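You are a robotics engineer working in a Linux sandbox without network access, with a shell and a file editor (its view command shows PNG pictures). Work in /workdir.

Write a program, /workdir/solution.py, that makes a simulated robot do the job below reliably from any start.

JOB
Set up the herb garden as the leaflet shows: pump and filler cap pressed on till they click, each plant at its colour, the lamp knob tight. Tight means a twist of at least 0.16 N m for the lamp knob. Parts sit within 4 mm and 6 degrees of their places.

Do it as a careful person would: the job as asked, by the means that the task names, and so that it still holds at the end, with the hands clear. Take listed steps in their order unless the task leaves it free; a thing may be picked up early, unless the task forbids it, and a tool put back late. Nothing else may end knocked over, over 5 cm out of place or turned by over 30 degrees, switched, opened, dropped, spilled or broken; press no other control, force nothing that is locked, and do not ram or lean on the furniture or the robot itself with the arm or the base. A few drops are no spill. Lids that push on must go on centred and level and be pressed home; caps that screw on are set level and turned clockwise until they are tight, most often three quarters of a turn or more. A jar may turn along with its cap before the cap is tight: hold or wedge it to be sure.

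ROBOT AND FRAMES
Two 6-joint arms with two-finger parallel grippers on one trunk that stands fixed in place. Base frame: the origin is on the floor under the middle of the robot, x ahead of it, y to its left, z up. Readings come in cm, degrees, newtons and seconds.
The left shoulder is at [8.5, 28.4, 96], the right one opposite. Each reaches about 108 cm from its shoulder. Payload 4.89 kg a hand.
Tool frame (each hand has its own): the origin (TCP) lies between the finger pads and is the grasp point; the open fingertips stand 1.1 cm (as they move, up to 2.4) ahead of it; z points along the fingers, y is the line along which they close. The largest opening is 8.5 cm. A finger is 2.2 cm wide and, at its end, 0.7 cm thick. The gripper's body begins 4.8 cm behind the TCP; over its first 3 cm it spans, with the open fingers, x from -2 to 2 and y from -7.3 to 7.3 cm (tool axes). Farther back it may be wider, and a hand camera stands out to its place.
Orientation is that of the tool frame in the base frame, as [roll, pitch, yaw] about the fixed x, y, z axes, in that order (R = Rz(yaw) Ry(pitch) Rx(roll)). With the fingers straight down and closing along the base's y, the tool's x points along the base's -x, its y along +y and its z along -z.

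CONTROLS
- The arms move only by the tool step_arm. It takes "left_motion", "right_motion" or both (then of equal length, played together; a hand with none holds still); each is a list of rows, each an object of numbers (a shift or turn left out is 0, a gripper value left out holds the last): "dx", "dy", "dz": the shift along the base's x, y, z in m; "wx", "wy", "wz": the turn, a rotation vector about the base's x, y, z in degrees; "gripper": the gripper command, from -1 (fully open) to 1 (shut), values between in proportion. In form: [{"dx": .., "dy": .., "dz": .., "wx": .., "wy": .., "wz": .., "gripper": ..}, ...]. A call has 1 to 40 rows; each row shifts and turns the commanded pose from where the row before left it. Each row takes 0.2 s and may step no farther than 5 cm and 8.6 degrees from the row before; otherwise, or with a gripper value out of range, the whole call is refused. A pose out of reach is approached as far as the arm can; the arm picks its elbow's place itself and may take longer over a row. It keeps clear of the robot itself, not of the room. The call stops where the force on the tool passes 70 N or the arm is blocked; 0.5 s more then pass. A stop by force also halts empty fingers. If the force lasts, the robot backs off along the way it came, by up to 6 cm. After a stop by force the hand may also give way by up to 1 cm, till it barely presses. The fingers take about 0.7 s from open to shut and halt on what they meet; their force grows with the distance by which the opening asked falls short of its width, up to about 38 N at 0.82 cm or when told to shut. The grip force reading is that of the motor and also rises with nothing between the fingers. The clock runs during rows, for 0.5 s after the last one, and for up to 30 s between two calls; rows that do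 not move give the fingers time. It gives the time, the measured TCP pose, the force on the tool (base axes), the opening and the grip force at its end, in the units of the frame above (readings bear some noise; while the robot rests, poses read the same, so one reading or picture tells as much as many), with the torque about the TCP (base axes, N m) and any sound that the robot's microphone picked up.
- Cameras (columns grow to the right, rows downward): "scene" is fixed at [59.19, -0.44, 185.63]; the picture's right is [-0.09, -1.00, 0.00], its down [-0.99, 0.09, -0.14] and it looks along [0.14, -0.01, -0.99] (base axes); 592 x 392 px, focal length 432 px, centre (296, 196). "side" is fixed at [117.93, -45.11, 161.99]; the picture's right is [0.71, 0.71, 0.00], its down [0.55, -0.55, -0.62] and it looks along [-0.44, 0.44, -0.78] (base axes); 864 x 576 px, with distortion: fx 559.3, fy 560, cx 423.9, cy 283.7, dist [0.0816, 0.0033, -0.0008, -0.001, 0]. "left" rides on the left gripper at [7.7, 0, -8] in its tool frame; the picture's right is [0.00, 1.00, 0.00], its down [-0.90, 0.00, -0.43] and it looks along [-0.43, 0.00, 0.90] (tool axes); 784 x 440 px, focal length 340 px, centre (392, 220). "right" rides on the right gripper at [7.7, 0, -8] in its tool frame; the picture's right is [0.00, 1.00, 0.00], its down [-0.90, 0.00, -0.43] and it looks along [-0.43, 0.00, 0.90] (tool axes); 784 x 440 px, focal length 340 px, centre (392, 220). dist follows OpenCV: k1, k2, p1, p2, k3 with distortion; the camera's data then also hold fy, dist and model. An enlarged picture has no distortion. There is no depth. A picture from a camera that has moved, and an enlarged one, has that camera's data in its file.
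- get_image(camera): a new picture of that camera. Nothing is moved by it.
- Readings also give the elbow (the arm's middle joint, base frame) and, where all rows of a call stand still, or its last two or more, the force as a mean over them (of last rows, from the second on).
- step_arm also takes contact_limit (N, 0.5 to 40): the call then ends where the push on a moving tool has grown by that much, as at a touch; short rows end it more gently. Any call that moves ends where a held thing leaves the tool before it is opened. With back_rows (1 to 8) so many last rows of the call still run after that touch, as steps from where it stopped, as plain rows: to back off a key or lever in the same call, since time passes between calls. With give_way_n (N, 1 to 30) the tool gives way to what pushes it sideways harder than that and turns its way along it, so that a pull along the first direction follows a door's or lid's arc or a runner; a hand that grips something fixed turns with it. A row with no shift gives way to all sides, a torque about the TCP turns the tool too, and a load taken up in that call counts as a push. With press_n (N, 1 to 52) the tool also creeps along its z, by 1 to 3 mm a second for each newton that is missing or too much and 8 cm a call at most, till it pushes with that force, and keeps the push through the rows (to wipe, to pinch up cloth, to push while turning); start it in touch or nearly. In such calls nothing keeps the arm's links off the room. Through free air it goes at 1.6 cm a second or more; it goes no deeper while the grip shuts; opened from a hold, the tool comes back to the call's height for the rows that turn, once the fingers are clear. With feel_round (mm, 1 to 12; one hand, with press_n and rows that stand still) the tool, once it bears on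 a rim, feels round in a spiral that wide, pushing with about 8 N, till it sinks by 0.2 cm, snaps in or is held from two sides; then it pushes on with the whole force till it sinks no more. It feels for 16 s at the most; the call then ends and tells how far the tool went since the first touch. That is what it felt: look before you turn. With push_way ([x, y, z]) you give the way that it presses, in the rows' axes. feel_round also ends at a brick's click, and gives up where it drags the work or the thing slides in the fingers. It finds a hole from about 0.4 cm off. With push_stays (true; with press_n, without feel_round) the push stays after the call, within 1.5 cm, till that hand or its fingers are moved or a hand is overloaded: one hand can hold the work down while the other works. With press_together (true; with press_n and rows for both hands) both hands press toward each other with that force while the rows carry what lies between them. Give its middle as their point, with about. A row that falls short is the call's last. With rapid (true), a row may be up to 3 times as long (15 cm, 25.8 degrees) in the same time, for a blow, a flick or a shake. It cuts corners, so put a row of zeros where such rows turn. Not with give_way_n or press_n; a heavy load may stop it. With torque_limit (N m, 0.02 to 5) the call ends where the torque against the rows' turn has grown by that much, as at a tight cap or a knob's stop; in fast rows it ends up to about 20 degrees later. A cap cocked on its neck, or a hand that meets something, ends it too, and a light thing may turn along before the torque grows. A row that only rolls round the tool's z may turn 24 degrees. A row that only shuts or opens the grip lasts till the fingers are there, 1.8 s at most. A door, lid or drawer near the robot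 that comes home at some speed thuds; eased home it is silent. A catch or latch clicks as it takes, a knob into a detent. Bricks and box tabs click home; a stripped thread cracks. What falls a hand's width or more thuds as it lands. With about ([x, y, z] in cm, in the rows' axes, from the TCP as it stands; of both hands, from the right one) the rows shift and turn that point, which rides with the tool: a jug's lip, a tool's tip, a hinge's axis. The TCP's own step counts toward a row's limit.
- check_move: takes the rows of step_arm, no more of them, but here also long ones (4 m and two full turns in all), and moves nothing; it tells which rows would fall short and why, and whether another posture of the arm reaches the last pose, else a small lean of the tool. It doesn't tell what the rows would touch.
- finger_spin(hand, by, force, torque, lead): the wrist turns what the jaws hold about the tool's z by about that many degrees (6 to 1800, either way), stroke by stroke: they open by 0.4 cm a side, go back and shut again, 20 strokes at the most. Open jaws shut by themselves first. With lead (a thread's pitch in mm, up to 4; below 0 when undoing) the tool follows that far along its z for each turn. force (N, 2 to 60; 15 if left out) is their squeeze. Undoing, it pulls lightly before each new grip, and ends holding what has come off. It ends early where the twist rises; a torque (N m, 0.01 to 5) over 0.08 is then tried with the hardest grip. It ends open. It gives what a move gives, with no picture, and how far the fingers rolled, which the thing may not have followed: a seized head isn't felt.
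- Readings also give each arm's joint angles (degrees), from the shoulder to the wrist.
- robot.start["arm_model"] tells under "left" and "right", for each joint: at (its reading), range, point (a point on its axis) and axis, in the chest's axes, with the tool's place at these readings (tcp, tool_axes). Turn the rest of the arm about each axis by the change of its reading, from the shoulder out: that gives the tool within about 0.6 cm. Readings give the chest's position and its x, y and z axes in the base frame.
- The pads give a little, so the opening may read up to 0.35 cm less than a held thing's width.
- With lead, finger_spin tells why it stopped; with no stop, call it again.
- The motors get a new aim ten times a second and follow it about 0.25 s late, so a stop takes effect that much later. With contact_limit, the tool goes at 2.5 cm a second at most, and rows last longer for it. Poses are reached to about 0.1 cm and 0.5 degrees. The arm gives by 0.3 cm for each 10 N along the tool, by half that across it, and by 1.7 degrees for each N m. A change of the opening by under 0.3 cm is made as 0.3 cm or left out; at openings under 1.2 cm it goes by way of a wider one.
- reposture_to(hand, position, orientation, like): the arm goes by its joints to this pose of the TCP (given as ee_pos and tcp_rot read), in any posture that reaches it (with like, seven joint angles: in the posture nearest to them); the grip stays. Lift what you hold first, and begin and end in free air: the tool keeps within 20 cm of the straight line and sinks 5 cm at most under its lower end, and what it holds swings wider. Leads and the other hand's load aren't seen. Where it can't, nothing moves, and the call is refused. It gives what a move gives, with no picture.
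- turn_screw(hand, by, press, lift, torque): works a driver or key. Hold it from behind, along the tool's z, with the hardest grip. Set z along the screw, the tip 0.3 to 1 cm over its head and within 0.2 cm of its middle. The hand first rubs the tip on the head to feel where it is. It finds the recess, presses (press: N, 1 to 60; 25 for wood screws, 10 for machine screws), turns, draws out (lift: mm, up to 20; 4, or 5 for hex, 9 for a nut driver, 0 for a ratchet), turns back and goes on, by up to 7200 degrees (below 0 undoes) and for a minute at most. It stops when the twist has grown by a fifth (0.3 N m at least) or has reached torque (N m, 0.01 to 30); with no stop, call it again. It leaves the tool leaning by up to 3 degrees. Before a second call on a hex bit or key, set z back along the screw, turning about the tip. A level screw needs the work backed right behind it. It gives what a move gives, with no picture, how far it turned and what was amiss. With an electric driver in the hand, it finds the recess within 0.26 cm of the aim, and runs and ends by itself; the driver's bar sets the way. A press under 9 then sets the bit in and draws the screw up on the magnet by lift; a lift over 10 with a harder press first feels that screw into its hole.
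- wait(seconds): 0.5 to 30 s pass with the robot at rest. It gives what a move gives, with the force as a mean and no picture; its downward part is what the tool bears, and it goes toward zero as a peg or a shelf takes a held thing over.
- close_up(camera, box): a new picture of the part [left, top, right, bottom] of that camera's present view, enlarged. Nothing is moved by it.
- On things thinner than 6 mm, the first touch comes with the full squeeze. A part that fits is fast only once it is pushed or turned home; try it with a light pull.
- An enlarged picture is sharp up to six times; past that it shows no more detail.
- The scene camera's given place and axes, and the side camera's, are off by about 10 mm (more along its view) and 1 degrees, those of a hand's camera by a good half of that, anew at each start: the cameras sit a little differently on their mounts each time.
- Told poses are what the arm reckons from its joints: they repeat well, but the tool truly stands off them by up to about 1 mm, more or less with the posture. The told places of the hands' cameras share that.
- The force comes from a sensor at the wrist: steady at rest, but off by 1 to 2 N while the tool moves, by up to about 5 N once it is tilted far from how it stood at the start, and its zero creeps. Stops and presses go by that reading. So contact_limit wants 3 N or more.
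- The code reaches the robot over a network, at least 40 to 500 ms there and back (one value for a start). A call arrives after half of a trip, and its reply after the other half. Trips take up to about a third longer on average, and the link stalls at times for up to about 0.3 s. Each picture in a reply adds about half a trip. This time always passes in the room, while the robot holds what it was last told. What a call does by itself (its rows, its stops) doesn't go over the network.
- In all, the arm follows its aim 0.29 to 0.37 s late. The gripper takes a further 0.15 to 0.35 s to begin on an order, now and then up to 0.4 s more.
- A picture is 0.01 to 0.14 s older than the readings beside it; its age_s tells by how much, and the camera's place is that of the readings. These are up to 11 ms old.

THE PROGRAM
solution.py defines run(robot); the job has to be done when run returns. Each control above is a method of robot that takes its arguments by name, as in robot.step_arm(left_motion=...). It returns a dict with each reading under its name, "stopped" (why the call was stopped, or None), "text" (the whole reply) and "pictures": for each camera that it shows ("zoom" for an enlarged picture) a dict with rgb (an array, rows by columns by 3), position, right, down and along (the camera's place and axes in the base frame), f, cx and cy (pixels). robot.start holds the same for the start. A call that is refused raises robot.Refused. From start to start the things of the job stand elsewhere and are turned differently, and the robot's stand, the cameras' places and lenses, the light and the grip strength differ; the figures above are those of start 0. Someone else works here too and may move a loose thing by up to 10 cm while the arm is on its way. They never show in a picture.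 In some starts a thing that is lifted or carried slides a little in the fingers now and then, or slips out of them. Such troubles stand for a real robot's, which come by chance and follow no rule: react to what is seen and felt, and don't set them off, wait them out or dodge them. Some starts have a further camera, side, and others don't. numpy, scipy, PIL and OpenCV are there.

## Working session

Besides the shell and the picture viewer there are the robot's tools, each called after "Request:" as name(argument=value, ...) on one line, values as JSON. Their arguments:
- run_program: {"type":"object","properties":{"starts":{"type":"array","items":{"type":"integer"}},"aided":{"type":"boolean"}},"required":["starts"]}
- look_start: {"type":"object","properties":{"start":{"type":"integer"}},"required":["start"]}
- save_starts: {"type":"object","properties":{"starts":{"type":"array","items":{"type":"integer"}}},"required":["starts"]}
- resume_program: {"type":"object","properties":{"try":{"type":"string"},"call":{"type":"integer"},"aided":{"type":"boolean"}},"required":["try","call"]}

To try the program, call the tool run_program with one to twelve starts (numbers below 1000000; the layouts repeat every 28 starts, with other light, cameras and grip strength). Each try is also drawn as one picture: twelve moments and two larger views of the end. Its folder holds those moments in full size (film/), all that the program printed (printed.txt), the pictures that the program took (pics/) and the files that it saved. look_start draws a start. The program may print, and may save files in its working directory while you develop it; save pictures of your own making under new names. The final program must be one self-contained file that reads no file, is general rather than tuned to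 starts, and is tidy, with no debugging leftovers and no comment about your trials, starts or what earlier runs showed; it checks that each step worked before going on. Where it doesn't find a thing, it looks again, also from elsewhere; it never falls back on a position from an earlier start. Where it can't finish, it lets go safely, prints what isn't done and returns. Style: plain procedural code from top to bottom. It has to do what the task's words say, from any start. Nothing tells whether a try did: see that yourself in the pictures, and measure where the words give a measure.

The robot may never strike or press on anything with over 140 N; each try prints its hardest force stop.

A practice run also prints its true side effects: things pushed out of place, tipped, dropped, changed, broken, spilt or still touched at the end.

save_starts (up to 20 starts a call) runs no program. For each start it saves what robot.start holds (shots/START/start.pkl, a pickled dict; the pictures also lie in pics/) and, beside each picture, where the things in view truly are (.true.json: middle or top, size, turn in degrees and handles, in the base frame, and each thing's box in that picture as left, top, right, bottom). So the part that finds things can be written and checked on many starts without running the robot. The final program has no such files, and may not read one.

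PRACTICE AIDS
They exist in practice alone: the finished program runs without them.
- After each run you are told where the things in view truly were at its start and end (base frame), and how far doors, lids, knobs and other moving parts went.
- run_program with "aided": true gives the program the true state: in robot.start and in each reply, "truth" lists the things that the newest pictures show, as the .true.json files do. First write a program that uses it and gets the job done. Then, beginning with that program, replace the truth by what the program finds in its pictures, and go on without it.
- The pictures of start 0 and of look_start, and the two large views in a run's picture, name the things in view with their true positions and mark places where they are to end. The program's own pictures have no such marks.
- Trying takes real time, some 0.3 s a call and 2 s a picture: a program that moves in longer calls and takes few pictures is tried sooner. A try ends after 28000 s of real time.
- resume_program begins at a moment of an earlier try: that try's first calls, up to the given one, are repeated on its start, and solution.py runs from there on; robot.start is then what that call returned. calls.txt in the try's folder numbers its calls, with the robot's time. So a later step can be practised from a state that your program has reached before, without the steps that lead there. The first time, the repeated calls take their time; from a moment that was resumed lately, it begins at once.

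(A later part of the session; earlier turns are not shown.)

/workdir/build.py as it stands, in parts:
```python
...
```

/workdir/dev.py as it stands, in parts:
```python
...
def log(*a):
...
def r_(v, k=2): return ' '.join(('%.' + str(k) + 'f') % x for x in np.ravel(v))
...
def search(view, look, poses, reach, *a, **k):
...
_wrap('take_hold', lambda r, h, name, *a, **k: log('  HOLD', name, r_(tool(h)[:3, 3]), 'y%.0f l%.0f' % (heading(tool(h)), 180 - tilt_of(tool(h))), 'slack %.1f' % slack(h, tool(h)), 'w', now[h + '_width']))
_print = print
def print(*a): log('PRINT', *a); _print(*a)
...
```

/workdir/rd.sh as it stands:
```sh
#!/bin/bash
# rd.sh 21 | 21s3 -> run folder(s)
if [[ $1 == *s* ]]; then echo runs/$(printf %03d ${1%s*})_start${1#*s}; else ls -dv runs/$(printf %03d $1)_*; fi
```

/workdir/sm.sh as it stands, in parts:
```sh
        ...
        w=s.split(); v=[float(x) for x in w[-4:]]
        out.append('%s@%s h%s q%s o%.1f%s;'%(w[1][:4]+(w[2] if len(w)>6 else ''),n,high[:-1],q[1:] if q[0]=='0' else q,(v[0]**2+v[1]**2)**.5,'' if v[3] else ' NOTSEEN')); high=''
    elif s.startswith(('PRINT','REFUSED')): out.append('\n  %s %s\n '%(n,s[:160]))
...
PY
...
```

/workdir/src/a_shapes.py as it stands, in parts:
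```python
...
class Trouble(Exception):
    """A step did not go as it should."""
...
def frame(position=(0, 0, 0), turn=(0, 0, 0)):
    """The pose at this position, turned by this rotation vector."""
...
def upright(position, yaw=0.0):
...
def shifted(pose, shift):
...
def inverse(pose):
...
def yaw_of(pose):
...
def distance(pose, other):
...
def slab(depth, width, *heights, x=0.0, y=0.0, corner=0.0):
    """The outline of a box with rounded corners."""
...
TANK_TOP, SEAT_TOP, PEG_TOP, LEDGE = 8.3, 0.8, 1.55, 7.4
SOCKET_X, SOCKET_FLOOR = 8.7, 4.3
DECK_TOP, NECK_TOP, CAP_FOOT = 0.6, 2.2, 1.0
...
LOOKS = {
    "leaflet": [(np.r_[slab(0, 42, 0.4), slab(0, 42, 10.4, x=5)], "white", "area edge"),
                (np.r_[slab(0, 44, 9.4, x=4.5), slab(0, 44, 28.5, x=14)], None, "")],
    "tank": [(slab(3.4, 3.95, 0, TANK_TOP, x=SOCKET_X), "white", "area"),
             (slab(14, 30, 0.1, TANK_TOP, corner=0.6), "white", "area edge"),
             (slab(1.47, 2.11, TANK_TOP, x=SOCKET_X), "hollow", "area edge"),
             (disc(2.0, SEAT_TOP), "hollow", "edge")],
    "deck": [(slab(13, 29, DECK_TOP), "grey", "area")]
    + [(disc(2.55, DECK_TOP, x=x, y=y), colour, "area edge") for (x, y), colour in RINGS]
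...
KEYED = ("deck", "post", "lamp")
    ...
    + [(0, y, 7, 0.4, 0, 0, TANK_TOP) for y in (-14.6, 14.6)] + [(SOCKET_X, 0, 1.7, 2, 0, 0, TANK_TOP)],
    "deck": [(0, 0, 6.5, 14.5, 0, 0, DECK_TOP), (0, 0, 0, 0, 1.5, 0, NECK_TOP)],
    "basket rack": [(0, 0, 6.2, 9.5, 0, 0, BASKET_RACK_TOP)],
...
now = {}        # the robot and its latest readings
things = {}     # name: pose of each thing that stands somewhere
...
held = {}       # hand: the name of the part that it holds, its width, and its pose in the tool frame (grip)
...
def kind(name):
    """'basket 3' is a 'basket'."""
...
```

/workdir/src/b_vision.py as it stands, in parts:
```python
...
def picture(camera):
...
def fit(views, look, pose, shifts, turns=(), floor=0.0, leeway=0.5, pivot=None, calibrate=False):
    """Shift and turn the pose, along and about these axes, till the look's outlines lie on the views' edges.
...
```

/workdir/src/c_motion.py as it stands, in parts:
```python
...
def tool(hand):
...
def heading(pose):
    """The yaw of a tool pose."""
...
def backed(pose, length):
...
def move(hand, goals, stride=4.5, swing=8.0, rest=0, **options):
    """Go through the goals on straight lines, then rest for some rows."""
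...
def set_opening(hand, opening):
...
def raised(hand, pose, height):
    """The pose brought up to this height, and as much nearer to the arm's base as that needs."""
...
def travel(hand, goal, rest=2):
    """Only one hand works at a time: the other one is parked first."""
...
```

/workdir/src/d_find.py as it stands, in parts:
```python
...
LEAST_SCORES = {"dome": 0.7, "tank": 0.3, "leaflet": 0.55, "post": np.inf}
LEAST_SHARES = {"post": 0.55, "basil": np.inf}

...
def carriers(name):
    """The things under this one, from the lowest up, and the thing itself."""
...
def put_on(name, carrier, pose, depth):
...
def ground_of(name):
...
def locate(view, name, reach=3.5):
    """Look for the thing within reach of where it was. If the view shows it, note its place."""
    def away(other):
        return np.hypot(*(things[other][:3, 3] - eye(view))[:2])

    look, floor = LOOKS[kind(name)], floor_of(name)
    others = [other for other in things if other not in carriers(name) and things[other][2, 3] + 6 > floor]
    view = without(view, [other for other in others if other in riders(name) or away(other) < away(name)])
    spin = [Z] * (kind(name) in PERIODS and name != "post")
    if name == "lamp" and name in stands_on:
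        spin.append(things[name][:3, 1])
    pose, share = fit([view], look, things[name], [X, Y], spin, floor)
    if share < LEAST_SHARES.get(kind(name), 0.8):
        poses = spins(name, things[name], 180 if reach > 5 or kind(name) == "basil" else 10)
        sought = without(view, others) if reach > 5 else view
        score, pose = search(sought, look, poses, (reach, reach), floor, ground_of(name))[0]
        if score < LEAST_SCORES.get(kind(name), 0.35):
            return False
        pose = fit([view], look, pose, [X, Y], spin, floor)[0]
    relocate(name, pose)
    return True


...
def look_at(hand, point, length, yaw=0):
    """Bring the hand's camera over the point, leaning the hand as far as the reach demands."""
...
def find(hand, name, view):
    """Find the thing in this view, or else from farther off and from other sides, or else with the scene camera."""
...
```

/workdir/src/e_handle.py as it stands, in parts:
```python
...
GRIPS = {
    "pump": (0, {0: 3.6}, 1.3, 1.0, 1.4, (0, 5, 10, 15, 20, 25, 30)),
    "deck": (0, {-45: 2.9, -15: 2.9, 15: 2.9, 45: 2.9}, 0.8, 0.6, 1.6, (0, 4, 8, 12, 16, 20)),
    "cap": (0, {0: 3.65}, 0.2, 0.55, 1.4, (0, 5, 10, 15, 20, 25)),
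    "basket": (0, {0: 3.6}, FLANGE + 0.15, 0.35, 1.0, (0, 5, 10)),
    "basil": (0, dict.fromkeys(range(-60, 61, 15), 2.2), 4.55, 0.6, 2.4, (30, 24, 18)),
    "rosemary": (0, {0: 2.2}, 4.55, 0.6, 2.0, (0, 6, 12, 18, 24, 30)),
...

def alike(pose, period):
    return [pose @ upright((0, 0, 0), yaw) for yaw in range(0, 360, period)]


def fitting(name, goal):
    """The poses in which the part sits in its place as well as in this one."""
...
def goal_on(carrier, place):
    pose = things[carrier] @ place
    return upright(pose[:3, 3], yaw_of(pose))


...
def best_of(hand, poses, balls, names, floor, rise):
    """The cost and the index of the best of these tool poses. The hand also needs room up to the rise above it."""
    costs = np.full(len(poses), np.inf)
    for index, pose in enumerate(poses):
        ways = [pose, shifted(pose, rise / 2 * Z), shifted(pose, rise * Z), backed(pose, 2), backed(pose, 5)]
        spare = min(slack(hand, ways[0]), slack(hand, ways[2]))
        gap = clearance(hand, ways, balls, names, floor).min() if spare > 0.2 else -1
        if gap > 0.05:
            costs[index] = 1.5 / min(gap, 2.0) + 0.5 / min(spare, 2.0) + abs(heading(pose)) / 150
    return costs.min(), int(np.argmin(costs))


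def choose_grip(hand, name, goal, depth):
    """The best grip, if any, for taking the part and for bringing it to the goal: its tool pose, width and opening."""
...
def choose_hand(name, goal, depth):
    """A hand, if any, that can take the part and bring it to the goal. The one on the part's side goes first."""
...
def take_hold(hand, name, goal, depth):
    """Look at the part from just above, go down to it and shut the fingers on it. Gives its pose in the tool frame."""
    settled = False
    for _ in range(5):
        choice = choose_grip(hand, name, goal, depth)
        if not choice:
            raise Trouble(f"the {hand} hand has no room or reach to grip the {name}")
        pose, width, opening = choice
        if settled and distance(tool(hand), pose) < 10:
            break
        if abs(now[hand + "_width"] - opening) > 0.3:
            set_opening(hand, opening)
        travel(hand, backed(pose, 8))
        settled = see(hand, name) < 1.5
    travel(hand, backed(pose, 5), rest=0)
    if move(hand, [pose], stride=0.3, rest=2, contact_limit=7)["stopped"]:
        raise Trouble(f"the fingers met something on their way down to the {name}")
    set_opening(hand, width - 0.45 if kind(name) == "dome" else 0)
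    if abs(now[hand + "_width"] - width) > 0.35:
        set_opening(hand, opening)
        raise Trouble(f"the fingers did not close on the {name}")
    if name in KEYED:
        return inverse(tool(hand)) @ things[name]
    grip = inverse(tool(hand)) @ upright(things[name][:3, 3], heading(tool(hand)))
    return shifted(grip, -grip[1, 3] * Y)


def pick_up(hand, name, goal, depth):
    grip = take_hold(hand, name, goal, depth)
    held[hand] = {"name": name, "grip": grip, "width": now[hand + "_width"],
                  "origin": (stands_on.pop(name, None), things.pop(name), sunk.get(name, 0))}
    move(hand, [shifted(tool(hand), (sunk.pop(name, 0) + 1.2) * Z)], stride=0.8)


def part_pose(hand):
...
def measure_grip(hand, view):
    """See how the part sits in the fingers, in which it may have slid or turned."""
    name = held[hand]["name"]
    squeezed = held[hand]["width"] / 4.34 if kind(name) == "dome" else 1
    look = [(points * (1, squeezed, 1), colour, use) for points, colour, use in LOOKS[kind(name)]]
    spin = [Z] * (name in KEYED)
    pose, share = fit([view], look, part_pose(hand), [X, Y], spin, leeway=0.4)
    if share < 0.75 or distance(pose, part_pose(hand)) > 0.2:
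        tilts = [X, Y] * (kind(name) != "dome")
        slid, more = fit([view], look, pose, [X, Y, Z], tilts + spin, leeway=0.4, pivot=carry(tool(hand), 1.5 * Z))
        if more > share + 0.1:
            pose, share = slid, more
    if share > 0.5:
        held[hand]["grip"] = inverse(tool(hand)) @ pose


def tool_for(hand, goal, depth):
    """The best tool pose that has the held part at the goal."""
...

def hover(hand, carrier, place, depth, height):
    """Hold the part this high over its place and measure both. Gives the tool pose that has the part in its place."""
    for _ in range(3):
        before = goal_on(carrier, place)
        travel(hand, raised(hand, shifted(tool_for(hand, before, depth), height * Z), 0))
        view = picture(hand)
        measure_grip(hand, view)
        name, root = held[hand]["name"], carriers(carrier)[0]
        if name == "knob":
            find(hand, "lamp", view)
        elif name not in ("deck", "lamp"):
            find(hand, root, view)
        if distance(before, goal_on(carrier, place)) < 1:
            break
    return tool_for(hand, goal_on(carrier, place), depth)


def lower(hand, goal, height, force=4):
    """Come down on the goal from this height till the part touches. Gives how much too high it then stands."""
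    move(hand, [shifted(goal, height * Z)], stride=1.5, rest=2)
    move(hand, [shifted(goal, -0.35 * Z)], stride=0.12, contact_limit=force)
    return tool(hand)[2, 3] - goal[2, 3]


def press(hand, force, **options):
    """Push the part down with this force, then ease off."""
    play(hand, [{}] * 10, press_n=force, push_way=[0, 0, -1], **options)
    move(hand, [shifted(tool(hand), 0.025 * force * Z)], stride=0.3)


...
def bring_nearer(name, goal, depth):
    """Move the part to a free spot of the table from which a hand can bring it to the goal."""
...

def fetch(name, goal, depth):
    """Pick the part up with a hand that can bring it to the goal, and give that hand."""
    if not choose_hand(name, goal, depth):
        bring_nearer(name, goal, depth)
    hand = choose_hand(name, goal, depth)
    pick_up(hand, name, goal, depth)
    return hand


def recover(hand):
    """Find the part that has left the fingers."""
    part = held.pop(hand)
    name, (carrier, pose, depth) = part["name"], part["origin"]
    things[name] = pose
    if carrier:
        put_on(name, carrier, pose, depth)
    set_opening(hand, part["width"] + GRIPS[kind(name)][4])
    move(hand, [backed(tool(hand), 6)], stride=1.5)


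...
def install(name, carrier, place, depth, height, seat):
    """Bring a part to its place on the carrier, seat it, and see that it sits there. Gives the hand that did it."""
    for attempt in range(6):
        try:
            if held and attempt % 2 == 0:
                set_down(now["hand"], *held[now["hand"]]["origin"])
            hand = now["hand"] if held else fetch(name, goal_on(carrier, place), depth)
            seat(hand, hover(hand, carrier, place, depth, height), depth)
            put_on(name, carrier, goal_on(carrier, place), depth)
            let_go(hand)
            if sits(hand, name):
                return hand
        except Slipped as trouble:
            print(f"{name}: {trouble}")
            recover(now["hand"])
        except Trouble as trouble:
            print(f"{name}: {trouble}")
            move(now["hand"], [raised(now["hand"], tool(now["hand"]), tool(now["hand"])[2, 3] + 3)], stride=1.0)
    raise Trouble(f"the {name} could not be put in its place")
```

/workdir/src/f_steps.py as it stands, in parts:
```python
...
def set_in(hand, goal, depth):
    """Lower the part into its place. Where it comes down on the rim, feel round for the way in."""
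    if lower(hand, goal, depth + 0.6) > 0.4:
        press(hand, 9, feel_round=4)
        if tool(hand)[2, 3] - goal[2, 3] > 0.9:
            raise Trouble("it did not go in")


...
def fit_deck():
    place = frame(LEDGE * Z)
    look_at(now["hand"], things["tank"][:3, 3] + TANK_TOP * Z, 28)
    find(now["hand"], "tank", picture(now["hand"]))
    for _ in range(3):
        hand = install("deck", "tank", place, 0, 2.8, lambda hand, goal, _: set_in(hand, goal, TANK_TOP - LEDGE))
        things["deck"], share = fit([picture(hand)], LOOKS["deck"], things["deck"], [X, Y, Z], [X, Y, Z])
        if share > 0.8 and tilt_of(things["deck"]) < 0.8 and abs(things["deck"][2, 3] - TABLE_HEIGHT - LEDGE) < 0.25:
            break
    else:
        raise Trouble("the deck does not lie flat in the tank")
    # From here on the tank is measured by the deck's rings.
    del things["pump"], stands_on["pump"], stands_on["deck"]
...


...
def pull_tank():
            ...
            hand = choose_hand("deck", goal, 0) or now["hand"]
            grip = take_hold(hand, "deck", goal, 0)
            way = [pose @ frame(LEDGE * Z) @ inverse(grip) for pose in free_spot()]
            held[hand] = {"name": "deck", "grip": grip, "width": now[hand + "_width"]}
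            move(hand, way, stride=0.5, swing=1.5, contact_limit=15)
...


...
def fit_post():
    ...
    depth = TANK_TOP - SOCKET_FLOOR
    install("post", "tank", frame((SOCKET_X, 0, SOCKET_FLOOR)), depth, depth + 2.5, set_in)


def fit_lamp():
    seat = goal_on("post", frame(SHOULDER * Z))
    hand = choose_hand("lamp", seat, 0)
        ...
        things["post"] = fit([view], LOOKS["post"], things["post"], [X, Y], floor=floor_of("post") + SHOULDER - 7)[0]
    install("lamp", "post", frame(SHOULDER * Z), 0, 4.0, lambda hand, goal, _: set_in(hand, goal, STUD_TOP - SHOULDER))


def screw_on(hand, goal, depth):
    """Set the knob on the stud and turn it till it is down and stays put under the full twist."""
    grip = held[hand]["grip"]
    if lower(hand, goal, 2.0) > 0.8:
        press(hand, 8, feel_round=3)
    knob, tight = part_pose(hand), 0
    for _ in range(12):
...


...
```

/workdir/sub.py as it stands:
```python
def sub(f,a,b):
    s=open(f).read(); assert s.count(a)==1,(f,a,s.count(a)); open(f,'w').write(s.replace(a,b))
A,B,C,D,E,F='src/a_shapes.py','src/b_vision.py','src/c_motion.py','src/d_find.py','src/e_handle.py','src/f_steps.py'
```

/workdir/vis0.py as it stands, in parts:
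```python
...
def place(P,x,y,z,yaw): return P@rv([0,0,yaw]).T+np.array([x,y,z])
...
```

```bash
cd /workdir; cat > /tmp/ed.py <<'EOF'
from sub import *
sub(A,'''    "deck": [(slab(13, 29, DECK_TOP), "grey", "area")]''','''    "socket": [(slab(3.4, 3.95, TANK_TOP), "white", "area"), (slab(1.47, 2.11, TANK_TOP), "hollow", "area edge")],
    "deck": [(slab(13, 29, DECK_TOP), "grey", "area")]''')
sub(A,'''    "deck": [(0, 0, 6.5, 14.5''','''    "socket": [(0, 0, 1.7, 2, 0, 0, TANK_TOP)],
    "deck": [(0, 0, 6.5, 14.5''')
sub(D,'''        score, pose = search(sought, look, poses, (reach, reach), floor, ground_of(name))[0]
        if score < LEAST_SCORES.get(kind(name), 0.35):
            return False
        pose = fit([view], look, pose, [X, Y], spin, floor)[0]
''','''        score, pose = search(sought, look, poses, (reach, reach), floor, ground_of(name))[0]
        pose, share = fit([view], look, pose, [X, Y], spin, floor)
        if share < (0.7 if score < LEAST_SCORES.get(kind(name), 0.35) else 0.3 * (view["camera"] in mounts)):
            return False
''')
sub(D,'''LEAST_SHARES = {"post": 0.55, "basil": np.inf}''','''LEAST_SHARES = {"post": 0.55, "socket": 0.6, "basil": np.inf}''')
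sub(E,'"basil": (0, dict','"basil": (-0.1, dict')
sub(E,'''+ 0.5 / min(spare, 2.0) + abs(heading(pose)) / 150
''','''+ 0.5 / min(spare, 2.0) + abs(heading(pose)) / 200
            costs[index] += abs(heading(pose) - heading(tool(hand))) / 400
''')
sub(E,'''    pose = things[carrier] @ place
    return upright(pose[:3, 3], yaw_of(pose))
''','''    return upright(things[carrier][:3, 3], yaw_of(things[carrier])) @ place
''')
sub(E,'''        if settled and distance(tool(hand), pose) < 10:
''','''        if settled and distance(tool(hand), backed(pose, 8)) < 3:
''')
sub(E,'''    if abs(now[hand + "_width"] - width) > 0.35:
        set_opening(hand, opening)
        raise Trouble(f"the fingers did not close on the {name}")
    if name in KEYED:
        return inverse(tool(hand)) @ things[name]
    grip = inverse(tool(hand)) @ upright(things[name][:3, 3], heading(tool(hand)))
    return shifted(grip, -grip[1, 3] * Y)
''','''    if not -0.35 < now[hand + "_width"] - width < (1.3 if kind(name) == "basil" else 0.35):
        set_opening(hand, opening)
        raise Trouble(f"the fingers did not close on the {name}")
    if name in ("deck", "lamp"):
        return inverse(tool(hand)) @ things[name], width
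    yaw = heading(tool(hand)) + (90 if name == "post" and width < 1.7 else 0)
    grip = inverse(tool(hand)) @ upright(things[name][:3, 3], yaw)
    return shifted(grip, -grip[1, 3] * Y), width
''')
sub(E,"shut the fingers on it. Gives its pose in the tool frame.","shut the fingers on it. Gives the grip and width.")
sub(E,'''    grip = take_hold(hand, name, goal, depth)
    held[hand] = {"name": name, "grip": grip, "width": now[hand + "_width"],
''','''    grip, width = take_hold(hand, name, goal, depth)
    held[hand] = {"name": name, "grip": grip, "width": min(width, now[hand + "_width"]),
''')
sub(E,'''    spin = [Z] * (name in KEYED)
    pose, share = fit([view], look, part_pose(hand), [X, Y], spin, leeway=0.4)
''','''    spin = [Z] * (name in ("deck", "lamp"))
    pose, share = fit([view], look, part_pose(hand), [X, Y] + [Z] * (name == "knob"), spin, leeway=0.4)
''')
s=open(E).read(); a=s.index('def hover('); b=s.index('def press(')
s=s[:a]+'''def hover(hand, carrier, place, depth, height):
    """Hold the part this high over its place and measure both. Gives the tool pose that has the part in its place."""
    for _ in range(4):
        above = raised(hand, shifted(tool_for(hand, goal_on(carrier, place), depth), height * Z), 0)
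        before = goal_on(carrier, place)
        travel(hand, above)
        view = picture(hand)
        measure_grip(hand, view)
        if held[hand]["name"] in COVERS or carrier in ("socket", "lamp") and locate(view, carrier, 1):
            break
        find(hand, carriers(carrier)[0], view)
        if distance(tool(hand), above) < 1 and distance(before, goal_on(carrier, place)) < 1:
            break
    goal = tool_for(hand, goal_on(carrier, place), depth)
    if distance(tool(hand), shifted(goal, height * Z)) > 3:
        travel(hand, raised(hand, shifted(goal, height * Z), 0))
    return goal


def lower(hand, goal, height, force=4):
    """Come down on the goal from this height till the part touches. Gives how much too high it then stands."""
    move(hand, [shifted(goal, height * Z)], stride=1.5, rest=2)
    if not move(hand, [shifted(goal, (height - 0.1) * Z), shifted(goal, -0.7 * Z)], stride=0.12, contact_limit=force)["stopped"]:
        raise Trouble("it met nothing at its place")
    return tool(hand)[2, 3] - goal[2, 3]


'''+s[b:]
open(E,'w').write(s)
sub(E,'''

def alike(''','''COVERS = ("deck", "lamp")  # In the hand, these hide their places from the camera.


def alike(''')
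sub(E,'''    if name in ("deck", "lamp"):
        return inv''','''    if name in COVERS:
        return inv''')
sub(E,'''(name in ("deck", "lamp"))''','''(name in COVERS)''')
s=open(E).read(); a=s.index('def fetch('); b=s.index('def recover(')
s=s[:a]+'''def preview(hand, name, carrier, place):
    """Measure a part's place with the empty hand, from about where it will hold the part."""
    for _ in range(3):
        before = goal_on(carrier, place)
        grip = inverse(things[name]) @ choose_grip(hand, name, before, 0)[0]
        pose = min((pose @ grip for pose in fitting(name, before)), key=lambda pose: abs(heading(pose)))
        travel(hand, raised(hand, shifted(pose, (10 if name == "deck" else 1) * Z), 0))
        view = find(hand, carriers(carrier)[0], picture(hand))
        if carrier == "post":
            things["post"] = fit([view], LOOKS["post"], things["post"], [X, Y], floor=before[2, 3] - 3)[0]
        if distance(before, goal_on(carrier, place)) < 1:
            return


def fetch(name, carrier, place, depth):
    """Pick the part up with a hand that can bring it to its place, and give that hand."""
    if not choose_hand(name, goal_on(carrier, place), depth):
        bring_nearer(name, goal_on(carrier, place), depth)
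    hand = choose_hand(name, goal_on(carrier, place), depth)
    if name in COVERS:
        set_opening(hand, max(GRIPS[name][1].values()) + GRIPS[name][4])
        preview(hand, name, carrier, place)
    pick_up(hand, name, goal_on(carrier, place), depth)
    return hand


'''+s[b:]
open(E,'w').write(s)
sub(E,"fetch(name, goal_on(carrier, place), depth)\n            seat","fetch(name, carrier, place, depth)\n            seat")
sub(E,"            if held and attempt % 2 == 0:","            if held and (name in COVERS or attempt % 2 == 0):")
sub(F,'''    if lower(hand, goal, depth + 0.6) > 0.4:
        press(hand, 9, feel_round=4)
        if tool(hand)[2, 3] - goal[2, 3] > 0.9:
''','''    if lower(hand, goal, depth + 0.6) > 0.4:
        press(hand, 9, feel_round=4)
        if tool(hand)[2, 3] - goal[2, 3] > min(0.9, 0.7 * depth):
''')
sub(F,'''    look_at(now["hand"], things["tank"][:3, 3] + TANK_TOP * Z, 28)
    find(now["hand"], "tank", picture(now["hand"]))
''','')
sub(F,'''            grip = take_hold(hand, "deck", goal, 0)
''','''            grip, width = take_hold(hand, "deck", goal, 0)
''')
sub(F,'''"grip": grip, "width": now[hand + "_width"]}''','''"grip": grip, "width": width}''')
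sub(F,'''    install("post", "tank", frame((SOCKET_X, 0, SOCKET_FLOOR)), depth, depth + 2.5, set_in)
''','''    put_on("socket", "tank", things["tank"] @ frame(SOCKET_X * X), 0)
    install("post", "socket", frame(SOCKET_FLOOR * Z), depth, depth + 3.5, set_in)
''')
s=open(F).read(); a=s.index('    seat = goal_on("post"'); b=s.index('    install("lamp"'); s=s[:a]+s[b:]; open(F,'w').write(s)
sub(F,'''    grip = held[hand]["grip"]
    if lower(hand, goal, 2.0) > 0.8:
        press(hand, 8, feel_round=3)
''','''    grip, unloaded = held[hand]["grip"], now[hand + "_wrist_force"][2]
    lower(hand, goal, 1.8)
    for options in ({}, {"feel_round": 3}):
        press(hand, 7, **options)
        if tool(hand)[2, 3] - goal[2, 3] < 0.82:
            break
    else:
        move(hand, [shifted(tool(hand), 0.9 * Z)], stride=0.2, rest=4)
        if now[hand + "_wrist_force"][2] > unloaded - 2:
            raise Trouble("it did not go onto the stud")
        press(hand, 7)
''')
EOF
python3 /tmp/ed.py; python3 - <<'EOF'
s=open('sm.sh').read()
s=s.replace("""    elif s.startswith('fit'): q=re.search(r' q([\\d.]+)',s).group(1)
""","""    elif s.startswith('fit'): q=re.search(r' q([\\d.]+)',s).group(1)
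    elif s.startswith('MOVED') or 'thud' in s or 'crack' in s or 'STOP' in s.upper() and 'as was asked' not in s and 'twist at' not in s: out.append('\\n  %s %s\\n '%(n,s[:60] if s[0]=='M' else s[:30]+'..'+s[-110:]))
""")
s=s.replace("out.append('%s@%s h%s q%s o%.1f%s;'%(w[1][:4]+(w[2] if len(w)>6 else ''),n,high[:-1],q[1:] if q[0]=='0' else q,(v[0]**2+v[1]**2)**.5,'' if v[3] else ' NOTSEEN')); high=''",
"""o=(v[0]**2+v[1]**2)**.5; hs=[float(x) for x in high[:-1].split(',') if x]; odd=len(hs)!=1 or not -.15<hs[0]<.3 and not (w[1]=='knob' and .45<hs[0]<.8) or o>.45 or not v[3]
        out.append('%s@%s h%s q%s o%.1f%s;'%(w[1][:4]+(w[-5] if len(w)>6 else ''),n,high[:-1],q[1:] if q[0]=='0' else q,o,'' if v[3] else ' NOTSEEN') if odd else '.'); high=''""")
open('sm.sh','w').write(s)
s=open('dev.py').read()
s=s.replace("_print = print","""_relocate = relocate
def relocate(name, pose):
    if distance(things[name], pose) > 2 and 'right' in mounts and _n[0] > 44: log('MOVED', name, r_(things[name][:2, 3], 1), '->', r_(pose[:2, 3], 1))
    _relocate(name, pose)
_print = print""")
open('dev.py','w').write(s)
EOF
python3 build.py dev; ./sm.sh 21s5
```

```text
== runs/021_start5
. 
  73 . 10 l 89.25 4.00 84.76 y-15.7..10 (left hand): it sank and bears again, or is held from two sides; the commanded pose is now the measured one
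  tank@77 h0.88 q1.00 o0.1; . . . . . . . . . . . . . deck@282 h0.07 q.63 o0.0 NOTSEEN; deck@295 h0.06 q.57 o0.0 NOTSEEN; 
  311 . 10 r 81.21 -0.67 93.87 y-0.2..0 (right hand): it sank and bears again, or is held from two sides; the commanded pose is now the measured one
  tank@315 h3.79 q.78 o0.1; post@331 h0.07 q.71 o0.5; lamp@361 h0.97 q.96 o0.6; 
  ===== end call 362 t 1127.7 real 896
```

```bash
cd /workdir; cat > /tmp/ed.py <<'EOF'
from sub import *
sub(A,'''    "socket": [(slab(3.4, 3.95, TANK_TOP), "white", "area"), (slab(1.47, 2.11, TANK_TOP), "hollow", "area edge")],
''','')
sub(A,'''    "socket": [(0, 0, 1.7, 2, 0, 0, TANK_TOP)],
''','')
sub(D,'"socket": 0.6, ','')
sub(F,'''    put_on("socket", "tank", things["tank"] @ frame(SOCKET_X * X), 0)
    install("post", "socket", frame(SOCKET_FLOOR * Z), depth, depth + 3.5, set_in)
''','''    install("post", "tank", frame((SOCKET_X, 0, SOCKET_FLOOR)), depth, depth + 2, set_in)
''')
sub(E,'''COVERS = ("deck", "lamp")  # In the hand, these hide their places from the camera.
''','''WIDE = ("deck", "lamp")
''')
sub(E,'''    if name in COVERS:
        return inv''','''    if name in WIDE:
        return inv''')
sub(E,'''(name in COVERS)''','''(name in WIDE)''')
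sub(E,'''        if held[hand]["name"] in COVERS or carrier in ("socket", "lamp") and locate(view, carrier, 1):
''','''        if held[hand]["name"] in KEYED or carrier == "lamp" and locate(view, carrier, 1):
''')
s=open(E).read(); a=s.index('def preview('); b=s.index('def fetch(')
s=s[:a]+'''def preview(hand, name, carrier, place):
    """Measure a part's place with the empty hand, since the camera will not see it once the part is in the hand."""
    for _ in range(3):
        before = goal_on(carrier, place)
        if name == "lamp":
            grip = inverse(things[name]) @ choose_grip(hand, name, before, 0)[0]
            travel(hand, raised(hand, shifted(before @ grip, Z), 0))
        else:
            look_at(hand, things["tank"][:3, 3] + TANK_TOP * Z, 26)
        view = find(hand, carriers(carrier)[0], picture(hand))
        if name == "lamp":
            things["post"] = fit([view], LOOKS["post"], things["post"], [X, Y], floor=before[2, 3] - 3)[0]
        if distance(before, goal_on(carrier, place)) < 1:
            return


'''+s[b:]
open(E,'w').write(s)
sub(E,'''    if name in COVERS:
        set_opening''','''    if name in KEYED:
        set_opening''')
sub(E,"(name in COVERS or attempt","(name in KEYED or attempt")
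s=open('sm.sh').read()
s=s.replace("and 'twist at' not in s","and 'twist at' not in s and 'it sank and bears' not in s"); open('sm.sh','w').write(s)
EOF
python3 /tmp/ed.py; grep -n COVERS src/*; python3 build.py dev
```

```text
(no output)
```

Request:
run_program(starts=[0,6,7,8,9,10], aided=true)

```text
start 0: the program ran to its end; ended at 1033 s after 366 calls; force stops 0; side effects: none; picture: runs/023_start0/film.png
truly, at the start (base frame, cm): garden tank middle [89.2, 4.0, 78.1], turned -85.0 degrees; planting deck middle [69.6, 4.8, 75.1], turned -88.0 degrees; grow basket middle [71.7, 41.4, 76.9], turned -116.0 degrees; purple basil seedling middle [95.5, 42.8, 78.8], turned -73.0 degrees; grow basket middle [69.0, 35.8, 76.9], turned -116.0 degrees; purple basil seedling middle [93.1, 29.1, 78.8], turned -23.0 degrees; grow basket middle [66.3, 30.2, 76.9], turned -116.0 degrees; rosemary seedling middle [99.1, 30.9, 79.9], turned 27.0 degrees; grow basket middle [77.3, 38.7, 76.9], turned -116.0 degrees; rosemary seedling middle [91.3, 35.1, 79.9], turned 77.0 degrees; grow basket middle [74.6, 33.1, 76.9], turned -116.0 degrees; seed plug middle [89.6, 41.0, 77.2], turned 127.0 degrees; grow basket middle [71.9, 27.5, 76.9], turned -116.0 degrees; seed plug middle [97.3, 36.8, 77.2], turned 177.0 degrees; clear dome middle [90.4, -17.7, 75.8], turned -64.0 degrees; clear dome middle [98.4, -26.5, 75.8], turned -104.0 degrees
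truly, at the end (base frame, cm): garden tank middle [74.2, 0.0, 78.1], turned -91.0 degrees; planting deck middle [72.5, -0.1, 82.5], turned -91.0 degrees; grow basket middle [69.0, 5.8, 80.5], turned -111.0 degrees; purple basil seedling middle [76.0, 5.8, 82.8], turned 0.0 degrees; grow basket middle [68.9, -5.8, 80.5], turned -136.0 degrees; purple basil seedling middle [68.8, -5.9, 82.8], turned -26.0 degrees; grow basket middle [72.3, -11.5, 80.5], turned -46.0 degrees; rosemary seedling middle [75.9, -5.9, 83.9], turned 40.0 degrees; grow basket middle [72.7, 11.4, 80.5], turned -30.0 degrees; rosemary seedling middle [69.0, 5.8, 83.9], turned 89.0 degrees; grow basket middle [76.0, 5.8, 80.5], turned -136.0 degrees; seed plug middle [72.4, -11.5, 81.2], turned 124.0 degrees; grow basket middle [76.0, -5.9, 80.5], turned -150.0 degrees; seed plug middle [72.7, 11.5, 81.2], turned 174.0 degrees; clear dome middle [72.3, -11.6, 83.8], turned -69.0 degrees; clear dome middle [72.7, 11.5, 83.8], turned -106.0 degrees

start 6: the program ran to its end; ended at 1116 s after 364 calls; force stops 0; side effects: none; picture: runs/023_start6/film.png
truly, at the start (base frame, cm): garden tank middle [90.3, 2.0, 78.1], turned -91.0 degrees; planting deck middle [71.4, 5.5, 75.1], turned -95.0 degrees; grow basket middle [66.1, 40.5, 76.9], turned -83.0 degrees; purple basil seedling middle [93.9, 41.8, 78.8], turned -114.0 degrees; grow basket middle [66.9, 34.4, 76.9], turned -83.0 degrees; purple basil seedling middle [83.1, 33.1, 78.8], turned -64.0 degrees; grow basket middle [67.7, 28.2, 76.9], turned -83.0 degrees; rosemary seedling middle [88.8, 30.5, 79.9], turned -14.0 degrees; grow basket middle [72.3, 41.3, 76.9], turned -83.0 degrees; rosemary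 seedling middle [85.7, 38.7, 79.9], turned 36.0 degrees; grow basket middle [73.0, 35.1, 76.9], turned -83.0 degrees; seed plug middle [88.2, 44.3, 77.2], turned 86.0 degrees; grow basket middle [73.8, 29.0, 76.9], turned -83.0 degrees; seed plug middle [91.3, 36.1, 77.2], turned 136.0 degrees; clear dome middle [94.3, -17.8, 75.8], turned -75.0 degrees; clear dome middle [91.3, -30.2, 75.8], turned -66.0 degrees
truly, at the end (base frame, cm): garden tank middle [75.6, -2.7, 78.1], turned -90.0 degrees; planting deck middle [73.9, -2.8, 82.5], turned -90.0 degrees; grow basket middle [70.4, 3.1, 80.5], turned -90.0 degrees; purple basil seedling middle [77.5, 3.0, 82.8], turned -180.0 degrees; grow basket middle [70.4, -8.5, 80.5], turned -50.0 degrees; purple basil seedling middle [70.4, -8.6, 82.8], turned -47.0 degrees; grow basket middle [73.9, -14.3, 80.5], turned -135.0 degrees; rosemary seedling middle [77.6, -8.6, 83.9], turned -20.0 degrees; grow basket middle [74.0, 8.8, 80.5], turned 0.0 degrees; rosemary seedling middle [70.3, 3.1, 83.9], turned 30.0 degrees; grow basket middle [77.6, 3.1, 80.5], turned -45.0 degrees; seed plug middle [74.0, -14.3, 81.2], turned 79.0 degrees; grow basket middle [77.5, -8.6, 80.5], turned -31.0 degrees; seed plug middle [74.0, 8.8, 81.2], turned 130.0 degrees; clear dome middle [74.0, -14.2, 83.8], turned -75.0 degrees; clear dome middle [73.9, 8.8, 83.8], turned -66.0 degrees

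start 7: the program ran to its end; ended at 1088 s after 376 calls; force stops 0; side effects: none; picture: runs/023_start7/film.png
truly, at the start (base frame, cm): garden tank middle [90.9, 3.1, 78.1], turned -80.0 degrees; planting deck middle [69.7, 1.3, 75.1], turned -94.0 degrees; grow basket middle [65.8, 41.6, 76.9], turned -84.0 degrees; purple basil seedling middle [89.3, 39.4, 78.8], turned -73.0 degrees; grow basket middle [66.5, 35.4, 76.9], turned -84.0 degrees; purple basil seedling middle [87.0, 25.7, 78.8], turned -23.0 degrees; grow basket middle [67.1, 29.2, 76.9], turned -84.0 degrees; rosemary seedling middle [92.9, 27.6, 79.9], turned 27.0 degrees; grow basket middle [72.0, 42.2, 76.9], turned -84.0 degrees; rosemary seedling middle [85.2, 31.7, 79.9], turned 77.0 degrees; grow basket middle [72.7, 36.1, 76.9], turned -84.0 degrees; seed plug middle [83.3, 37.6, 77.2], turned 127.0 degrees; grow basket middle [73.3, 29.9, 76.9], turned -84.0 degrees; seed plug middle [91.1, 33.5, 77.2], turned 177.0 degrees; clear dome middle [94.3, -18.9, 75.8], turned -77.0 degrees; clear dome middle [93.2, -29.3, 75.8], turned -91.0 degrees
truly, at the end (base frame, cm): garden tank middle [73.2, 1.5, 78.1], turned -90.0 degrees; planting deck middle [71.5, 1.5, 82.5], turned -90.0 degrees; grow basket middle [67.9, 7.3, 80.5], turned -89.0 degrees; purple basil seedling middle [75.0, 7.2, 82.8], turned -6.0 degrees; grow basket middle [67.9, -4.3, 80.5], turned -44.0 degrees; purple basil seedling middle [67.8, -4.3, 82.8], turned 30.0 degrees; grow basket middle [71.5, -10.0, 80.5], turned -135.0 degrees; rosemary seedling middle [75.1, -4.3, 83.9], turned 45.0 degrees; grow basket middle [71.5, 13.0, 80.5], turned 180.0 degrees; rosemary seedling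 middle [67.8, 7.3, 83.9], turned 90.0 degrees; grow basket middle [75.1, 7.2, 80.5], turned -44.0 degrees; seed plug middle [71.5, -10.0, 81.2], turned 125.0 degrees; grow basket middle [75.1, -4.3, 80.5], turned -30.0 degrees; seed plug middle [71.5, 13.0, 81.2], turned 175.0 degrees; clear dome middle [71.6, -10.0, 83.8], turned -76.0 degrees; clear dome middle [71.5, 13.0, 83.8], turned -91.0 degrees
deck: the part slipped out of the fingers

start 8: the program ran to its end; ended at 1150 s after 363 calls; force stops 0; side effects: none; picture: runs/023_start8/film.png
truly, at the start (base frame, cm): garden tank middle [91.3, 5.0, 78.1], turned -85.0 degrees; planting deck middle [68.1, 3.9, 75.1], turned -90.0 degrees; grow basket middle [66.5, 42.7, 76.9], turned -91.0 degrees; purple basil seedling middle [92.9, 40.1, 78.8], turned -106.0 degrees; grow basket middle [66.4, 36.5, 76.9], turned -91.0 degrees; purple basil seedling middle [83.5, 30.0, 78.8], turned -56.0 degrees; grow basket middle [66.2, 30.3, 76.9], turned -91.0 degrees; rosemary seedling middle [89.4, 28.2, 79.9], turned -6.0 degrees; grow basket middle [72.7, 42.6, 76.9], turned -91.0 degrees; rosemary seedling middle [85.2, 35.9, 79.9], turned 44.0 degrees; grow basket middle [72.6, 36.4, 76.9], turned -91.0 degrees; seed plug middle [87.0, 41.9, 77.2], turned 94.0 degrees; grow basket middle [72.4, 30.2, 76.9], turned -91.0 degrees; seed plug middle [91.2, 34.2, 77.2], turned 144.0 degrees; clear dome middle [91.1, -18.3, 75.8], turned -109.0 degrees; clear dome middle [95.8, -27.5, 75.8], turned -103.0 degrees
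truly, at the end (base frame, cm): garden tank middle [73.8, 0.1, 78.1], turned -89.0 degrees; planting deck middle [72.1, 0.0, 82.5], turned -89.0 degrees; grow basket middle [68.5, 5.9, 80.5], turned -89.0 degrees; purple basil seedling middle [75.6, 5.9, 82.8], turned 180.0 degrees; grow basket middle [68.6, -5.8, 80.5], turned -134.0 degrees; purple basil seedling middle [68.5, -5.8, 82.8], turned -44.0 degrees; grow basket middle [72.3, -11.4, 80.5], turned -45.0 degrees; rosemary seedling middle [75.8, -5.8, 83.9], turned -19.0 degrees; grow basket middle [72.0, 11.5, 80.5], turned -179.0 degrees; rosemary seedling middle [68.5, 5.9, 83.9], turned 31.0 degrees; grow basket middle [75.7, 5.9, 80.5], turned -135.0 degrees; seed plug middle [72.3, -11.4, 81.2], turned 96.0 degrees; grow basket middle [75.8, -5.7, 80.5], turned -149.0 degrees; seed plug middle [71.9, 11.6, 81.2], turned 145.0 degrees; clear dome middle [72.0, 11.5, 83.8], turned -117.0 degrees; clear dome middle [72.3, -11.4, 83.8], turned -103.0 degrees

start 9: the program ran to its end; ended at 913 s after 375 calls; force stops 0; side effects: herb dome0 is still touched; picture: runs/023_start9/film.png
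truly, at the start (base frame, cm): garden tank middle [89.9, 3.4, 78.1], turned -90.0 degrees; planting deck middle [68.9, 9.3, 75.1], turned -89.0 degrees; grow basket middle [66.3, 42.2, 76.9], turned -67.0 degrees; purple basil seedling middle [93.6, 42.6, 78.8], turned -85.0 degrees; grow basket middle [68.7, 36.5, 76.9], turned -67.0 degrees; purple basil seedling middle [88.5, 29.8, 78.8], turned -35.0 degrees; grow basket middle [71.2, 30.8, 76.9], turned -67.0 degrees; rosemary seedling middle [94.7, 30.3, 79.9], turned 15.0 degrees; grow basket middle [72.0, 44.6, 76.9], turned -67.0 degrees; rosemary seedling middle [88.0, 35.9, 79.9], turned 65.0 degrees; grow basket middle [74.4, 38.9, 76.9], turned -67.0 degrees; seed plug middle [87.4, 42.1, 77.2], turned 115.0 degrees; grow basket middle [76.9, 33.2, 76.9], turned -67.0 degrees; seed plug middle [94.1, 36.5, 77.2], turned 165.0 degrees; clear dome middle [92.9, -16.2, 75.8], turned -107.0 degrees; clear dome middle [94.1, -26.1, 75.8], turned -104.0 degrees
truly, at the end (base frame, cm): garden tank middle [79.1, 9.5, 78.1], turned -83.0 degrees; planting deck middle [77.4, 9.4, 82.5], turned -83.0 degrees; grow basket middle [73.2, 14.7, 80.5], turned -64.0 degrees; purple basil seedling middle [80.3, 15.6, 82.8], turned -19.0 degrees; grow basket middle [74.7, 3.2, 80.5], turned -42.0 degrees; purple basil seedling middle [74.8, 3.2, 82.8], turned -35.0 degrees; grow basket middle [78.9, -2.0, 80.5], turned -114.0 degrees; rosemary seedling middle [81.7, 4.1, 83.9], turned 18.0 degrees; grow basket middle [75.9, 20.8, 80.5], turned -154.0 degrees; rosemary seedling middle [73.2, 14.8, 83.9], turned 67.0 degrees; grow basket middle [80.3, 15.6, 80.5], turned -39.0 degrees; seed plug middle [78.8,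 -1.9, 81.2], turned 126.0 degrees; grow basket middle [81.7, 4.2, 80.5], turned -23.0 degrees; seed plug middle [75.9, 20.9, 81.2], turned 173.0 degrees; clear dome middle [76.0, 20.8, 89.2], turned -158.0 degrees; clear dome middle [78.8, -1.9, 83.8], turned -98.0 degrees
cap: the fingers did not close on the cap
dome 2: the part slipped out of the fingers
dome 2: it did not go in
dome 2: it did not go in
dome 2: it did not go in
dome 2: it did not go in
dome 2: it did not go in
k); after(r, *a, **k); return r
  File "solution.py", line 1140, in install
    raise Trouble(f"the {name} could not be put in its place")
<run_path>.Trouble: the dome 2 could not be put in its place

start 10: the program ran to its end; ended at 1067 s after 365 calls; force stops 0; side effects: none; picture: runs/023_start10/film.png
truly, at the start (base frame, cm): garden tank middle [90.0, 1.7, 78.1], turned -93.0 degrees; planting deck middle [72.0, 5.1, 75.1], turned -91.0 degrees; grow basket middle [69.9, 41.1, 76.9], turned -91.0 degrees; purple basil seedling middle [92.0, 38.6, 78.8], turned -88.0 degrees; grow basket middle [69.8, 34.9, 76.9], turned -91.0 degrees; purple basil seedling middle [86.3, 26.0, 78.8], turned -38.0 degrees; grow basket middle [69.7, 28.7, 76.9], turned -91.0 degrees; rosemary seedling middle [92.5, 26.2, 79.9], turned 12.0 degrees; grow basket middle [76.1, 41.0, 76.9], turned -91.0 degrees; rosemary seedling middle [86.0, 32.2, 79.9], turned 62.0 degrees; grow basket middle [76.0, 34.8, 76.9], turned -91.0 degrees; seed plug middle [85.8, 38.4, 77.2], turned 112.0 degrees; grow basket middle [75.9, 28.6, 76.9], turned -91.0 degrees; seed plug middle [92.2, 32.4, 77.2], turned 162.0 degrees; clear dome middle [99.7, -17.9, 75.8], turned -78.0 degrees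; clear dome middle [100.3, -25.8, 75.8], turned -69.0 degrees
truly, at the end (base frame, cm): garden tank middle [74.8, -1.0, 78.1], turned -90.0 degrees; planting deck middle [73.1, -1.0, 82.5], turned -90.0 degrees; grow basket middle [69.5, 4.7, 80.5], turned -90.0 degrees; purple basil seedling middle [76.8, 4.8, 82.8], turned 3.0 degrees; grow basket middle [69.6, -6.9, 80.5], turned -133.0 degrees; purple basil seedling middle [69.5, -6.9, 82.8], turned -23.0 degrees; grow basket middle [73.1, -12.5, 80.5], turned -45.0 degrees; rosemary seedling middle [76.7, -6.7, 83.9], turned 11.0 degrees; grow basket middle [73.1, 10.4, 80.5], turned -180.0 degrees; rosemary seedling middle [69.5, 4.7, 83.9], turned 60.0 degrees; grow basket middle [76.7, 4.7, 80.5], turned -146.0 degrees; seed plug middle [73.2, -12.5, 81.2], turned 109.0 degrees; grow basket middle [76.7, -6.8, 80.5], turned -149.0 degrees; seed plug middle [73.0, 10.4, 81.2], turned 145.0 degrees; clear dome middle [73.2, -12.5, 83.8], turned -91.0 degrees; clear dome middle [73.1, 10.4, 83.8], turned -70.0 degrees
```

```bash
cd /workdir; cp solution.py sol_dev23.py; ./sm.sh 23 | cut -c1-260 | grep -v "^ *$"
```

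```text
== runs/023_start0
. deck@77 h0.81 q1.00 o0.1; 
  84 MOVED deck 87.4 3.8 -> 72.2 0.0
  . . . . . . . . . . . . . 
  274 MOVED dome 1 90.4 -17.9 -> 84.5 -20.9
  dome1@287 h0.02 q.22 o0.0 NOTSEEN; dome2@300 h0.13 q.16 o0.0 NOTSEEN; . lamp@335 h0.34 q.91 o0.3; . 
  ===== end call 366 t 1032.5 real 523
== runs/023_start6
. deck@77 h0.81 q1.00 o0.1; 
  84 MOVED deck 88.3 2.3 -> 73.6 -2.6
  . . . . . . . . . . . . . dome1@285 h0.02 q.15 o0.0 NOTSEEN; dome2@298 h-0.01 q.26 o0.0 NOTSEEN; . . . 
  ===== end call 364 t 1115.8 real 547
== runs/023_start7
. 
  68 PRINT deck: the part slipped out of the fingers
  deck@88 h0.41 q1.00 o0.1; 
  95 MOVED deck 89.2 2.7 -> 70.9 1.6
  . . . . . . . . . . . . . dome1@297 h-0.05 q.21 o0.0 NOTSEEN; dome2@310 h-0.02 q.25 o0.0 NOTSEEN; . . . 
  ===== end call 376 t 1088.2 real 532
== runs/023_start8
. . 
  82 MOVED deck 89.7 4.8 -> 71.7 0.1
  . . . . . . . . . . . . . dome1@282 h-0.00 q.19 o0.0 NOTSEEN; 
  284 MOVED dome 2 90.9 -18.2 -> 82.7 -19.3
  dome2@297 h-0.02 q.17 o0.0 NOTSEEN; . . . 
  ===== end call 363 t 1149.9 real 546
== runs/023_start9
. deck@77 h0.45 q1.00 o0.1; 
  84 MOVED deck 88.1 3.4 -> 77.2 9.2
  94 PRINT cap: the fingers did not close on the cap
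  97 MOVED cap 86.3 -27.3 -> 79.4 -30.4
  . . . . . . . . . . . . . dome1@297 h1.10 q.52 o0.0 NOTSEEN; 
  304 . 22 r 92.58 -15.99 95.56 y-0... 3.88  stopped in row 6 (right hand): the held thing left the tool; the commanded pose is now the measured one
  304 PRINT dome 2: the part slipped out of the fingers
  310 MOVED dome 2 92.9 -16.1 -> 98.0 -22.7
  322 PRINT dome 2: it did not go in
  341 PRINT dome 2: it did not go in
  348 PRINT dome 2: it did not go in
  367 PRINT dome 2: it did not go in
  374 PRINT dome 2: it did not go in
  !!     raise Trouble(f"the {name} could not be put in its place") 
  !! <run_path>.Trouble: the dome 2 could not be put in its place 
  ===== end call 375 t 913.0 real 497
== runs/023_start10
. deck@77 h0.85 q1.00 o0.1; 
  84 MOVED deck 88.0 1.7 -> 72.9 -1.2
  . . . . . . . . . . . . . dome1@286 h-0.01 q.47 o0.0 NOTSEEN; dome2@299 h-0.01 q.29 o0.0 NOTSEEN; . . . 
  ===== end call 365 t 1066.9 real 536
```

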